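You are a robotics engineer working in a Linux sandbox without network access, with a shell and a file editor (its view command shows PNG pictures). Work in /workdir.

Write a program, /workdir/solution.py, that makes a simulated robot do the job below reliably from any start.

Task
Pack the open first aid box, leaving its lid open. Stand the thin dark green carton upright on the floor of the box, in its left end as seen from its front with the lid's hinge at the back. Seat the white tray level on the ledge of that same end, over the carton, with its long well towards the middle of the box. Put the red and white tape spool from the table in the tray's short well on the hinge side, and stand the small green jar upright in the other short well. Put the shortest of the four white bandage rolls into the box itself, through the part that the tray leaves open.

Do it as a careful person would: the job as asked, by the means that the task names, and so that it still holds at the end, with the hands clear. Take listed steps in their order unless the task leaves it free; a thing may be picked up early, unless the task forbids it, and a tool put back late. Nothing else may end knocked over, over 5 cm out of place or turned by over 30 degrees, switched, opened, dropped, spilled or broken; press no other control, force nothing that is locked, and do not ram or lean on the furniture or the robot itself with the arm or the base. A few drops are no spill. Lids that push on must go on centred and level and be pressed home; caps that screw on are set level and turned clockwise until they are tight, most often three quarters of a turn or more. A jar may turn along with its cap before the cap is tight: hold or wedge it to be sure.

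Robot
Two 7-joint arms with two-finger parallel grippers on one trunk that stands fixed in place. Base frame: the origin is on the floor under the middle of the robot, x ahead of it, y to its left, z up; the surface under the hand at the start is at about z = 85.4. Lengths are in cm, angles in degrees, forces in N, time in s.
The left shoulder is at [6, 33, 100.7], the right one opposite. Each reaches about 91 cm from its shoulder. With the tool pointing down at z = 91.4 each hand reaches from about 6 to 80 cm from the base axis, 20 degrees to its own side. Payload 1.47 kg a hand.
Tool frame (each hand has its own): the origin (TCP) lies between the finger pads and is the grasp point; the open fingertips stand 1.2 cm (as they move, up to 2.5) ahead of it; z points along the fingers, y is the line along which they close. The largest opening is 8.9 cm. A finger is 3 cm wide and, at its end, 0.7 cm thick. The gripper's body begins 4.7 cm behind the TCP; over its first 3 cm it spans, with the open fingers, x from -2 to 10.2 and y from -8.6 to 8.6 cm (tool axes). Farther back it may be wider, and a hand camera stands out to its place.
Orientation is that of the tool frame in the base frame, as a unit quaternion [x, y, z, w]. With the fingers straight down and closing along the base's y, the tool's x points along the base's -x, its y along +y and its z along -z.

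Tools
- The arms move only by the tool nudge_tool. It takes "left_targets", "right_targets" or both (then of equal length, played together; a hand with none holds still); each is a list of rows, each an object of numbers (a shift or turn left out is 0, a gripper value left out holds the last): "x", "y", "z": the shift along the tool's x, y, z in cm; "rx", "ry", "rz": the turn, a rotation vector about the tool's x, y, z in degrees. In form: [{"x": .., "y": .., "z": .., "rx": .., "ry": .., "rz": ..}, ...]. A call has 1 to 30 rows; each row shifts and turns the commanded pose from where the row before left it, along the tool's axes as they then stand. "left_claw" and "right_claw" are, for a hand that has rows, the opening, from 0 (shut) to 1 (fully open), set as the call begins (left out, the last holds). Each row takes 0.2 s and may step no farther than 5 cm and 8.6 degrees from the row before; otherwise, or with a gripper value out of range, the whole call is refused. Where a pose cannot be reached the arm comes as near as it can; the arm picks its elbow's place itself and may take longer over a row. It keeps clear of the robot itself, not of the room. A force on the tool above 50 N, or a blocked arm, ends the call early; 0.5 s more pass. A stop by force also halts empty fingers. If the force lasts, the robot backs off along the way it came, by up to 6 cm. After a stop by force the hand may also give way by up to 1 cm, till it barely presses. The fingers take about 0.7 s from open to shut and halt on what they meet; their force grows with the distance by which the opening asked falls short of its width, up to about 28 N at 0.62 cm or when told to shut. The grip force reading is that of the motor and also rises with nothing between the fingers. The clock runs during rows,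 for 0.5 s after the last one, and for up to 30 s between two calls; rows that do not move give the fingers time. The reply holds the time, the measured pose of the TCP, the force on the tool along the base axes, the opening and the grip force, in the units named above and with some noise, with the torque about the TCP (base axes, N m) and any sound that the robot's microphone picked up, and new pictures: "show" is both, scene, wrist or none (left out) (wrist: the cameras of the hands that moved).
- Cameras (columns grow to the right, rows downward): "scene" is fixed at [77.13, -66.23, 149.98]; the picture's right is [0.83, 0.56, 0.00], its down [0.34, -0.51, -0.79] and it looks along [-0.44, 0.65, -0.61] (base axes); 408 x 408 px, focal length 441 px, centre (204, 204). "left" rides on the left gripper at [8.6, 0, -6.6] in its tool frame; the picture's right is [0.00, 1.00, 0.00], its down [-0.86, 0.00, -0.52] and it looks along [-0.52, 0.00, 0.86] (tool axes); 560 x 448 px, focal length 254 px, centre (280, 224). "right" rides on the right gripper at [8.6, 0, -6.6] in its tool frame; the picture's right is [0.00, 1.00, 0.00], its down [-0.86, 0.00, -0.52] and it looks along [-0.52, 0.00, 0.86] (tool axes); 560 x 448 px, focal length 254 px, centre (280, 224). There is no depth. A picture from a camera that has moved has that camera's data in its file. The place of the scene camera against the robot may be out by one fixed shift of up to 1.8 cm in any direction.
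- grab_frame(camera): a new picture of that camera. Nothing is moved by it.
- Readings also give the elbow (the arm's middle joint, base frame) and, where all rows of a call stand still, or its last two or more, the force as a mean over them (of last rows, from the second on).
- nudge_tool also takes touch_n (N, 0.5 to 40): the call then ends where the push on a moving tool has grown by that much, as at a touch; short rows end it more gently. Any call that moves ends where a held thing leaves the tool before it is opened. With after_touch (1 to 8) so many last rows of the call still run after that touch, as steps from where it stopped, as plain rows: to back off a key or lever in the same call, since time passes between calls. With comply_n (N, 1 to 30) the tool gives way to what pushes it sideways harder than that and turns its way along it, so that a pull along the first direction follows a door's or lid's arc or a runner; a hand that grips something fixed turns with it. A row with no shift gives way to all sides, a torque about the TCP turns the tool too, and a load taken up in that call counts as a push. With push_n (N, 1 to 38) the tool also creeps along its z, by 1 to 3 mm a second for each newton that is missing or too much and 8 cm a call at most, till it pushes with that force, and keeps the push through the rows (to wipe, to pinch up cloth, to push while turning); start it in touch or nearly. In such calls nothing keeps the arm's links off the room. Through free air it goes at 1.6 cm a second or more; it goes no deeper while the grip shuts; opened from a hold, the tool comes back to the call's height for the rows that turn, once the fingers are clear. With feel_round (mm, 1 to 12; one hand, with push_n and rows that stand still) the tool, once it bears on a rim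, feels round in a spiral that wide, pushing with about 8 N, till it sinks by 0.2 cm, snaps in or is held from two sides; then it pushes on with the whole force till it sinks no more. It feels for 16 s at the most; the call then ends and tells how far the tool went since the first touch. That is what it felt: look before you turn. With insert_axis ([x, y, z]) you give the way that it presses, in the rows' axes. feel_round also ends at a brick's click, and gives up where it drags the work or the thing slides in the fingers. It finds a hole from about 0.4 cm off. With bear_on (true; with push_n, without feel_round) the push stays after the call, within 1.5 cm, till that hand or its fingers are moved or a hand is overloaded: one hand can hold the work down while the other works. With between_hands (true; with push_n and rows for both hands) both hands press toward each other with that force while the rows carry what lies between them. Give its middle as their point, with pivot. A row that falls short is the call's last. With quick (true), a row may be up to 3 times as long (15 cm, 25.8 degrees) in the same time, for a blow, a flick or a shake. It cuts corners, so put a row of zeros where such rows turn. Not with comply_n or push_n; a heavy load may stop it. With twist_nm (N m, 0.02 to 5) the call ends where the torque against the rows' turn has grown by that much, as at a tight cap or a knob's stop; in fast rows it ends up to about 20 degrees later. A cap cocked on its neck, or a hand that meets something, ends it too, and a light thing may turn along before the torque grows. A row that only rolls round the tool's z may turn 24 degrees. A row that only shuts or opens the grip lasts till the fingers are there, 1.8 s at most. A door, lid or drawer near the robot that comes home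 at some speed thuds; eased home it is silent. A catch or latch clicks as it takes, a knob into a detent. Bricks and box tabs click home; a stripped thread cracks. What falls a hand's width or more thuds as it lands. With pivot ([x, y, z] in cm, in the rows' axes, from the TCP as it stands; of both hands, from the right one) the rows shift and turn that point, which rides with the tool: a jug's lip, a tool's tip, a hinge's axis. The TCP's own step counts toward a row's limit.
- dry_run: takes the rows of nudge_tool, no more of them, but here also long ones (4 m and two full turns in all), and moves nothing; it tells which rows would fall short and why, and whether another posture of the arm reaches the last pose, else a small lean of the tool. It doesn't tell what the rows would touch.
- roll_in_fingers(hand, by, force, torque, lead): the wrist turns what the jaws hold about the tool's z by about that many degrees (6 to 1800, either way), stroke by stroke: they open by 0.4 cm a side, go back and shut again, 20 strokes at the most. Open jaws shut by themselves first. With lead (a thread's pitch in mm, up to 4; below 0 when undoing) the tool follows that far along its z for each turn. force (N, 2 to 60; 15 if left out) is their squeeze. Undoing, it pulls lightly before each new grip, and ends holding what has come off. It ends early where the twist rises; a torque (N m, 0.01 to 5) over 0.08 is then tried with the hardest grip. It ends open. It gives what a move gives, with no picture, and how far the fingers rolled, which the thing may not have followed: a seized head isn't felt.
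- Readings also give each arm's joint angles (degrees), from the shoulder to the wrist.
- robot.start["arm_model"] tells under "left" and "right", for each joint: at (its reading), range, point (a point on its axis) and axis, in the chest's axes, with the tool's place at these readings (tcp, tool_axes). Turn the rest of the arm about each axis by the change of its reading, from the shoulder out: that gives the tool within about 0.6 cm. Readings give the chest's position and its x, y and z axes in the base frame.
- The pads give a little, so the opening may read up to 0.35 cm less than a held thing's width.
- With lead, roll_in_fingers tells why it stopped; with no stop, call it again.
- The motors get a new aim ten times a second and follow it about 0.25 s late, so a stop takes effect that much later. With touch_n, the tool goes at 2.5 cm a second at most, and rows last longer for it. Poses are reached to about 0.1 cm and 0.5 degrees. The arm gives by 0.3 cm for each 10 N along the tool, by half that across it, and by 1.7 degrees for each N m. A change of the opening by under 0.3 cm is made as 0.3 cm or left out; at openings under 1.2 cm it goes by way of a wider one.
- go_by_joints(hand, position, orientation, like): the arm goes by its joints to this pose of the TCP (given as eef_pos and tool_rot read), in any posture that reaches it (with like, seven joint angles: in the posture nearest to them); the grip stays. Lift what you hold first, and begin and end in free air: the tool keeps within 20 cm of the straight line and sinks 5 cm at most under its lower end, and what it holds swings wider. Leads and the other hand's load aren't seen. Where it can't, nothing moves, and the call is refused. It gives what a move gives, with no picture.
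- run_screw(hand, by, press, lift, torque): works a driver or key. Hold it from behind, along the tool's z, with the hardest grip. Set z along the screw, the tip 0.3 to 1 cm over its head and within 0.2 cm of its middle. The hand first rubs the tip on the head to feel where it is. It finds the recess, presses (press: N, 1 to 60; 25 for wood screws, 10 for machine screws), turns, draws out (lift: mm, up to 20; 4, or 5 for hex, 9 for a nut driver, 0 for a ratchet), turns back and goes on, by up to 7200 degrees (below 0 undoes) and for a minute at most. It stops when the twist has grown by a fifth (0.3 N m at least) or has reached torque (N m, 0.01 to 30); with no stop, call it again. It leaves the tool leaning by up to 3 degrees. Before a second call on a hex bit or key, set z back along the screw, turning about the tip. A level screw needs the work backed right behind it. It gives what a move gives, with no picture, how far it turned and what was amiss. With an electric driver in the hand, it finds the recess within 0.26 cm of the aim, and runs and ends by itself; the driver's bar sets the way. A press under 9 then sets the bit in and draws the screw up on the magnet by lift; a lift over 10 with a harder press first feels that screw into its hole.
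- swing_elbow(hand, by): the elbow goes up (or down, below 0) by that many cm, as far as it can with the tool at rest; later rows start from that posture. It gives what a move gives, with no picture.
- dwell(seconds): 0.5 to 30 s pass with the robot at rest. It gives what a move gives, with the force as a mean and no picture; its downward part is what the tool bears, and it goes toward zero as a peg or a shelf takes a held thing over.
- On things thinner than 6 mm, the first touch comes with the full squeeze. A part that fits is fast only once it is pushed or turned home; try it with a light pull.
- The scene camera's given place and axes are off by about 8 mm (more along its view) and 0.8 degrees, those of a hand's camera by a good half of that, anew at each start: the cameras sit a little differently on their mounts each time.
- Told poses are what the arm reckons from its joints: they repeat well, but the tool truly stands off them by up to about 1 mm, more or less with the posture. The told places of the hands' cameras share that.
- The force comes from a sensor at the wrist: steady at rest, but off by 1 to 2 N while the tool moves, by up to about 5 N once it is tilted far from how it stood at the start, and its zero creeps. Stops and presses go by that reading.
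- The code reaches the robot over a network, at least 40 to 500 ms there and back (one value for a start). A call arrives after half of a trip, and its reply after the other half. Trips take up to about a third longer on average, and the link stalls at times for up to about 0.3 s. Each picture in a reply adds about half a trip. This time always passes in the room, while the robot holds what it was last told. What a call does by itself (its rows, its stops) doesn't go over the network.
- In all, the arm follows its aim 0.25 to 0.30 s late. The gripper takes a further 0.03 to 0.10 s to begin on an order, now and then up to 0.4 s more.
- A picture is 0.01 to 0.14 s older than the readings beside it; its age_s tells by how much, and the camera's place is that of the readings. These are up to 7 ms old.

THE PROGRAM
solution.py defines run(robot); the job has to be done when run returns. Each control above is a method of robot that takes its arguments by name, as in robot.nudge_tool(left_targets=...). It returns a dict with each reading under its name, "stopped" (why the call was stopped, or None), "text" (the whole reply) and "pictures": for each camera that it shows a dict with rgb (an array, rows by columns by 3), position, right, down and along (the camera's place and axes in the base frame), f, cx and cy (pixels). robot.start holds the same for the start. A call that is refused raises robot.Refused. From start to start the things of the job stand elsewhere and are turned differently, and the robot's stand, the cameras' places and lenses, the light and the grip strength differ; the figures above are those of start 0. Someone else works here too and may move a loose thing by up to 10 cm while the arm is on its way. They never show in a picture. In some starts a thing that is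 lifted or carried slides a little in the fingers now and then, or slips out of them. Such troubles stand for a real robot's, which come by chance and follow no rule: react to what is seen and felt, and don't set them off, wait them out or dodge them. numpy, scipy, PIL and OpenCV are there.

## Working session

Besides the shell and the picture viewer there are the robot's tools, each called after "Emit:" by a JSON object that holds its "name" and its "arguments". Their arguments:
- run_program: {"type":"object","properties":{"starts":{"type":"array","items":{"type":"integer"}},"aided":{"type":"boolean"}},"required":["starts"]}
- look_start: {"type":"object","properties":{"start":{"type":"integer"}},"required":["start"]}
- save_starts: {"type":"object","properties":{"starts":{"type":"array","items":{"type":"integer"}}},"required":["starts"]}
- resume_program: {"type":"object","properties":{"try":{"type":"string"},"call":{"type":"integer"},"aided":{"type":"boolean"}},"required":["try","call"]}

Start 0 reads:
time: 0.0
left_eef_pos: [38.57, 6.56, 117.1]
left_tool_rot: [-0.002, 1.0, -0.001, 0.001]
left_ft_force: [0.0, 0.0, 0.0]
left_torque: [0.0, 0.0, 0.0]
left_gripper_width: 8.88
left_finger_force: 0.0
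left_joint angles: [32.5, -8.2, 5.8, 92.1, 0.8, 95.9, -141.4]
left_elbow: [6.51, 32.0, 130.4]
right_eef_pos: [31.88, -22.75, 124.59]
right_tool_rot: [0.0, 1.0, 0.001, 0.0]
right_ft_force: [0.0, 0.0, 0.0]
right_torque: [0.0, 0.0, 0.0]
right_gripper_width: 8.88
right_finger_force: 0.1
right_joint angles: [71.6, -33.0, -26.2, 94.1, -15.4, 115.3, -137.4]
right_elbow: [4.39, -45.09, 127.82]
chest position: [-0.01, 0.02, 100.7]
chest axes: [[1.0, 0.0005, 0.0], [-0.0005, 1.0, 0.0], [0.0, 0.0, 1.0]]
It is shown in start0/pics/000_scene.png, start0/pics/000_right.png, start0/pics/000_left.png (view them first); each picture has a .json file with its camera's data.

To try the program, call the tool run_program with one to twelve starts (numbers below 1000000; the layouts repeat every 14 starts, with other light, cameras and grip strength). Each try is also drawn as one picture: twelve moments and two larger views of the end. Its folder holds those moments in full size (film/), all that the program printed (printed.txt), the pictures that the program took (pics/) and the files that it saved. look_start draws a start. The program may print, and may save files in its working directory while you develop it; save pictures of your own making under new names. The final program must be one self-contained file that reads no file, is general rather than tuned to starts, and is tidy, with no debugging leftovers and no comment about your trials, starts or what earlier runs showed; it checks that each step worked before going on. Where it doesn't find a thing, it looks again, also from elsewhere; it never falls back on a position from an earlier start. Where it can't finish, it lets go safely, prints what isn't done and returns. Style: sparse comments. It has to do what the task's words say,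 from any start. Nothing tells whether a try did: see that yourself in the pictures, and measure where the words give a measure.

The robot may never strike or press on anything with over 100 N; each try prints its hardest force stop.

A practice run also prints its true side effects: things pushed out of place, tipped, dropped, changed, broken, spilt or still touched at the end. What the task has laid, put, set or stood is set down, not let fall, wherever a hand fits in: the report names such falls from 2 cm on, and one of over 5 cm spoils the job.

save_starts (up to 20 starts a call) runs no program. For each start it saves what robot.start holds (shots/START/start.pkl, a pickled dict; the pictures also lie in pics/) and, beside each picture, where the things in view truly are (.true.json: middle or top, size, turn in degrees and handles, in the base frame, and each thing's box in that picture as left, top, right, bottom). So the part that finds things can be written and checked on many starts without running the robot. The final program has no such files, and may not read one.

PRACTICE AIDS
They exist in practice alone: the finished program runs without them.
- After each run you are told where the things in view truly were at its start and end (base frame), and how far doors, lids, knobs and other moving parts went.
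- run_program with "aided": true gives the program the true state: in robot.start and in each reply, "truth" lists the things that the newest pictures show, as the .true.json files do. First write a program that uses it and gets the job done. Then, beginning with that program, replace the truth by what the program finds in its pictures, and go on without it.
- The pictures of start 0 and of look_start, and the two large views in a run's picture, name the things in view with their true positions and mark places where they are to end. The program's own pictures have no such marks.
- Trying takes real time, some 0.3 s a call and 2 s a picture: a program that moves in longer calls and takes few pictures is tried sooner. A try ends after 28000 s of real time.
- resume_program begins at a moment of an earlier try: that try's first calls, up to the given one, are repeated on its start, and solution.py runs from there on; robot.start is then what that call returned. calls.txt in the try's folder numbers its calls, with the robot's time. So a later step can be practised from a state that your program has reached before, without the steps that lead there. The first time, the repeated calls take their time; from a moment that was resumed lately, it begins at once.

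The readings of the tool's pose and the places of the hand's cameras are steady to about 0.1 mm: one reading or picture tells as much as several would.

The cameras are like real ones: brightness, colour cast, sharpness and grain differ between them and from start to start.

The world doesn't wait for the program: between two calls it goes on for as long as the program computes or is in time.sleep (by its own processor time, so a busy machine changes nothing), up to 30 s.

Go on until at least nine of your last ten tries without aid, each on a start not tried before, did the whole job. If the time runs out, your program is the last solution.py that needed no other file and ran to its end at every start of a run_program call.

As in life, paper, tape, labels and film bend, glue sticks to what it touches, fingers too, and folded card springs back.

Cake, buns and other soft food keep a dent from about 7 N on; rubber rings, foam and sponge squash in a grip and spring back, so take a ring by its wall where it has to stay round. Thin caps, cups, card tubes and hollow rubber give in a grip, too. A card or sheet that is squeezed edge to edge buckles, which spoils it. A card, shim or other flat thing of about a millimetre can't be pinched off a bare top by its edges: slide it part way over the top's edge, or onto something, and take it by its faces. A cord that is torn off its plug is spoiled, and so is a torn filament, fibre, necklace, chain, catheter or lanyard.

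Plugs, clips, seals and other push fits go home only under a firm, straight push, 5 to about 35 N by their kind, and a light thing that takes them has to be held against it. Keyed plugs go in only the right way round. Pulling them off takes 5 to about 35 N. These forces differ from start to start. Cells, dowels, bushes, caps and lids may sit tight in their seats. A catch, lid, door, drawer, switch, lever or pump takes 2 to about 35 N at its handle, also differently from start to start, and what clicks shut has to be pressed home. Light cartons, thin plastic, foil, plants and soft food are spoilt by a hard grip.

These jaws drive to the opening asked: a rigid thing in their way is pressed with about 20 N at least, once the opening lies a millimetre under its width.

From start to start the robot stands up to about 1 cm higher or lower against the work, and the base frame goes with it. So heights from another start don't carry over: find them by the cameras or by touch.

```bash
cd /workdir; ls -laR . | head -50; cat start0/pics/*.json; nproc; free -g; python3 -c "import cv2, scipy, numpy; print(cv2.__version__, scipy.__version__, numpy.__version__)"; pip list 2>/dev/null
```

```text
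.:
total 16
drwxr-xr-x  4 agent agent 4096 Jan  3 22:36 .
drwxr-xr-x 22 root  root  4096 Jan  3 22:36 ..
drwxr-xr-x  2 agent agent 4096 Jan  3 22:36 pics
drwxr-xr-x  3 agent agent 4096 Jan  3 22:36 start0

./pics:
total 8
drwxr-xr-x 2 agent agent 4096 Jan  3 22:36 .
drwxr-xr-x 4 agent agent 4096 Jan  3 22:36 ..

./start0:
total 12
drwxr-xr-x 3 agent agent 4096 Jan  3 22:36 .
drwxr-xr-x 4 agent agent 4096 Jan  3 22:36 ..
drwxr-xr-x 2 agent agent 4096 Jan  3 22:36 pics

./start0/pics:
total 896
drwxr-xr-x 2 agent agent   4096 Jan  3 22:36 .
drwxr-xr-x 3 agent agent   4096 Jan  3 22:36 ..
-rw-r--r-- 1 agent agent    190 Jan  1  1970 000_left.json
-rw-r--r-- 1 agent agent 335608 Jan  1  1970 000_left.png
-rw-r--r-- 1 agent agent    192 Jan  1  1970 000_right.json
-rw-r--r-- 1 agent agent 305952 Jan  1  1970 000_right.png
-rw-r--r-- 1 agent agent    195 Jan  1  1970 000_scene.json
-rw-r--r-- 1 agent agent 251464 Jan  1  1970 000_scene.png
{"position": [29.89, 6.51, 123.61], "right": [-0.0033, 1.0, -0.0002], "down": [0.854, 0.003, 0.5202], "along": [0.5202, 0.0016, -0.854], "f": 253.9, "cx": 280.0, "cy": 224.0, "age_s": 0.046}{"position": [23.12, -22.75, 131.26], "right": [0.001, 1.0, 0.0019], "down": [0.8553, -0.0019, 0.5181], "along": [0.5181, 0.001, -0.8553], "f": 253.9, "cx": 280.0, "cy": 224.0, "age_s": 0.025}{"position": [77.13, -66.23, 149.98], "right": [0.8272, 0.5619, 0.0], "down": [0.3437, -0.506, -0.7911], "along": [-0.4445, 0.6544, -0.6117], "f": 441.4, "cx": 204.0, "cy": 204.0, "age_s": 0.083}2
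               total        used        free      shared  buff/cache   available
Mem:               3           0           3           0           0           3
Swap:              0           0           0
4.12.0 1.16.1 2.3.5
```

View /workdir/start0/pics/000_scene.png

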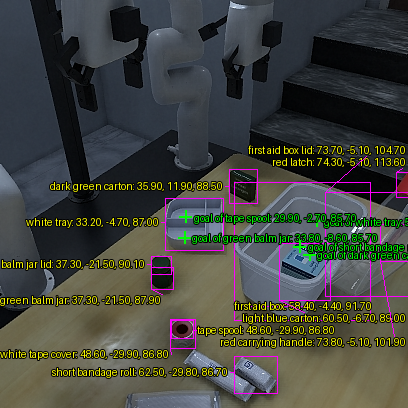

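View /workdir/start0/pics/000_right.png

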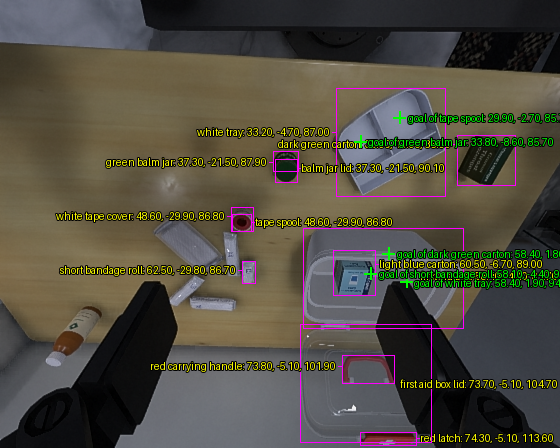

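View /workdir/start0/pics/000_left.png

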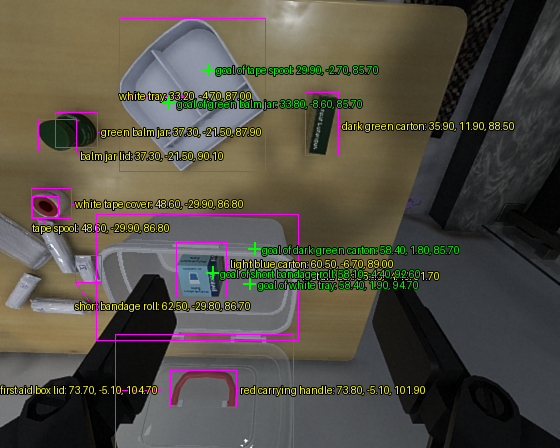

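Emit:
{"name": "save_starts", "arguments": {"starts": [0,1,2,3,4,5,6,7,8,9,10,11,12,13,14,15,16,17,18,19]}}

```text
shots/0: start.pkl, pics/000_scene.true.json, pics/000_right.true.json, pics/000_left.true.json
shots/1: start.pkl, pics/000_scene.true.json, pics/000_right.true.json, pics/000_left.true.json
shots/2: start.pkl, pics/000_scene.true.json, pics/000_right.true.json, pics/000_left.true.json
shots/3: start.pkl, pics/000_scene.true.json, pics/000_right.true.json, pics/000_left.true.json
shots/4: start.pkl, pics/000_scene.true.json, pics/000_right.true.json, pics/000_left.true.json
shots/5: start.pkl, pics/000_scene.true.json, pics/000_right.true.json, pics/000_left.true.json
shots/6: start.pkl, pics/000_scene.true.json, pics/000_right.true.json, pics/000_left.true.json
shots/7: start.pkl, pics/000_scene.true.json, pics/000_right.true.json, pics/000_left.true.json
shots/8: start.pkl, pics/000_scene.true.json, pics/000_right.true.json, pics/000_left.true.json
shots/9: start.pkl, pics/000_scene.true.json, pics/000_right.true.json, pics/000_left.true.json
shots/10: start.pkl, pics/000_scene.true.json, pics/000_right.true.json, pics/000_left.true.json
shots/11: start.pkl, pics/000_scene.true.json, pics/000_right.true.json, pics/000_left.true.json
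shots/12: start.pkl, pics/000_scene.true.json, pics/000_right.true.json, pics/000_left.true.json
shots/13: start.pkl, pics/000_scene.true.json, pics/000_right.true.json, pics/000_left.true.json
shots/14: start.pkl, pics/000_scene.true.json, pics/000_right.true.json, pics/000_left.true.json
shots/15: start.pkl, pics/000_scene.true.json, pics/000_right.true.json, pics/000_left.true.json
shots/16: start.pkl, pics/000_scene.true.json, pics/000_right.true.json, pics/000_left.true.json
shots/17: start.pkl, pics/000_scene.true.json, pics/000_right.true.json, pics/000_left.true.json
shots/18: start.pkl, pics/000_scene.true.json, pics/000_right.true.json, pics/000_left.true.json
shots/19: start.pkl, pics/000_scene.true.json, pics/000_right.true.json, pics/000_left.true.json
```

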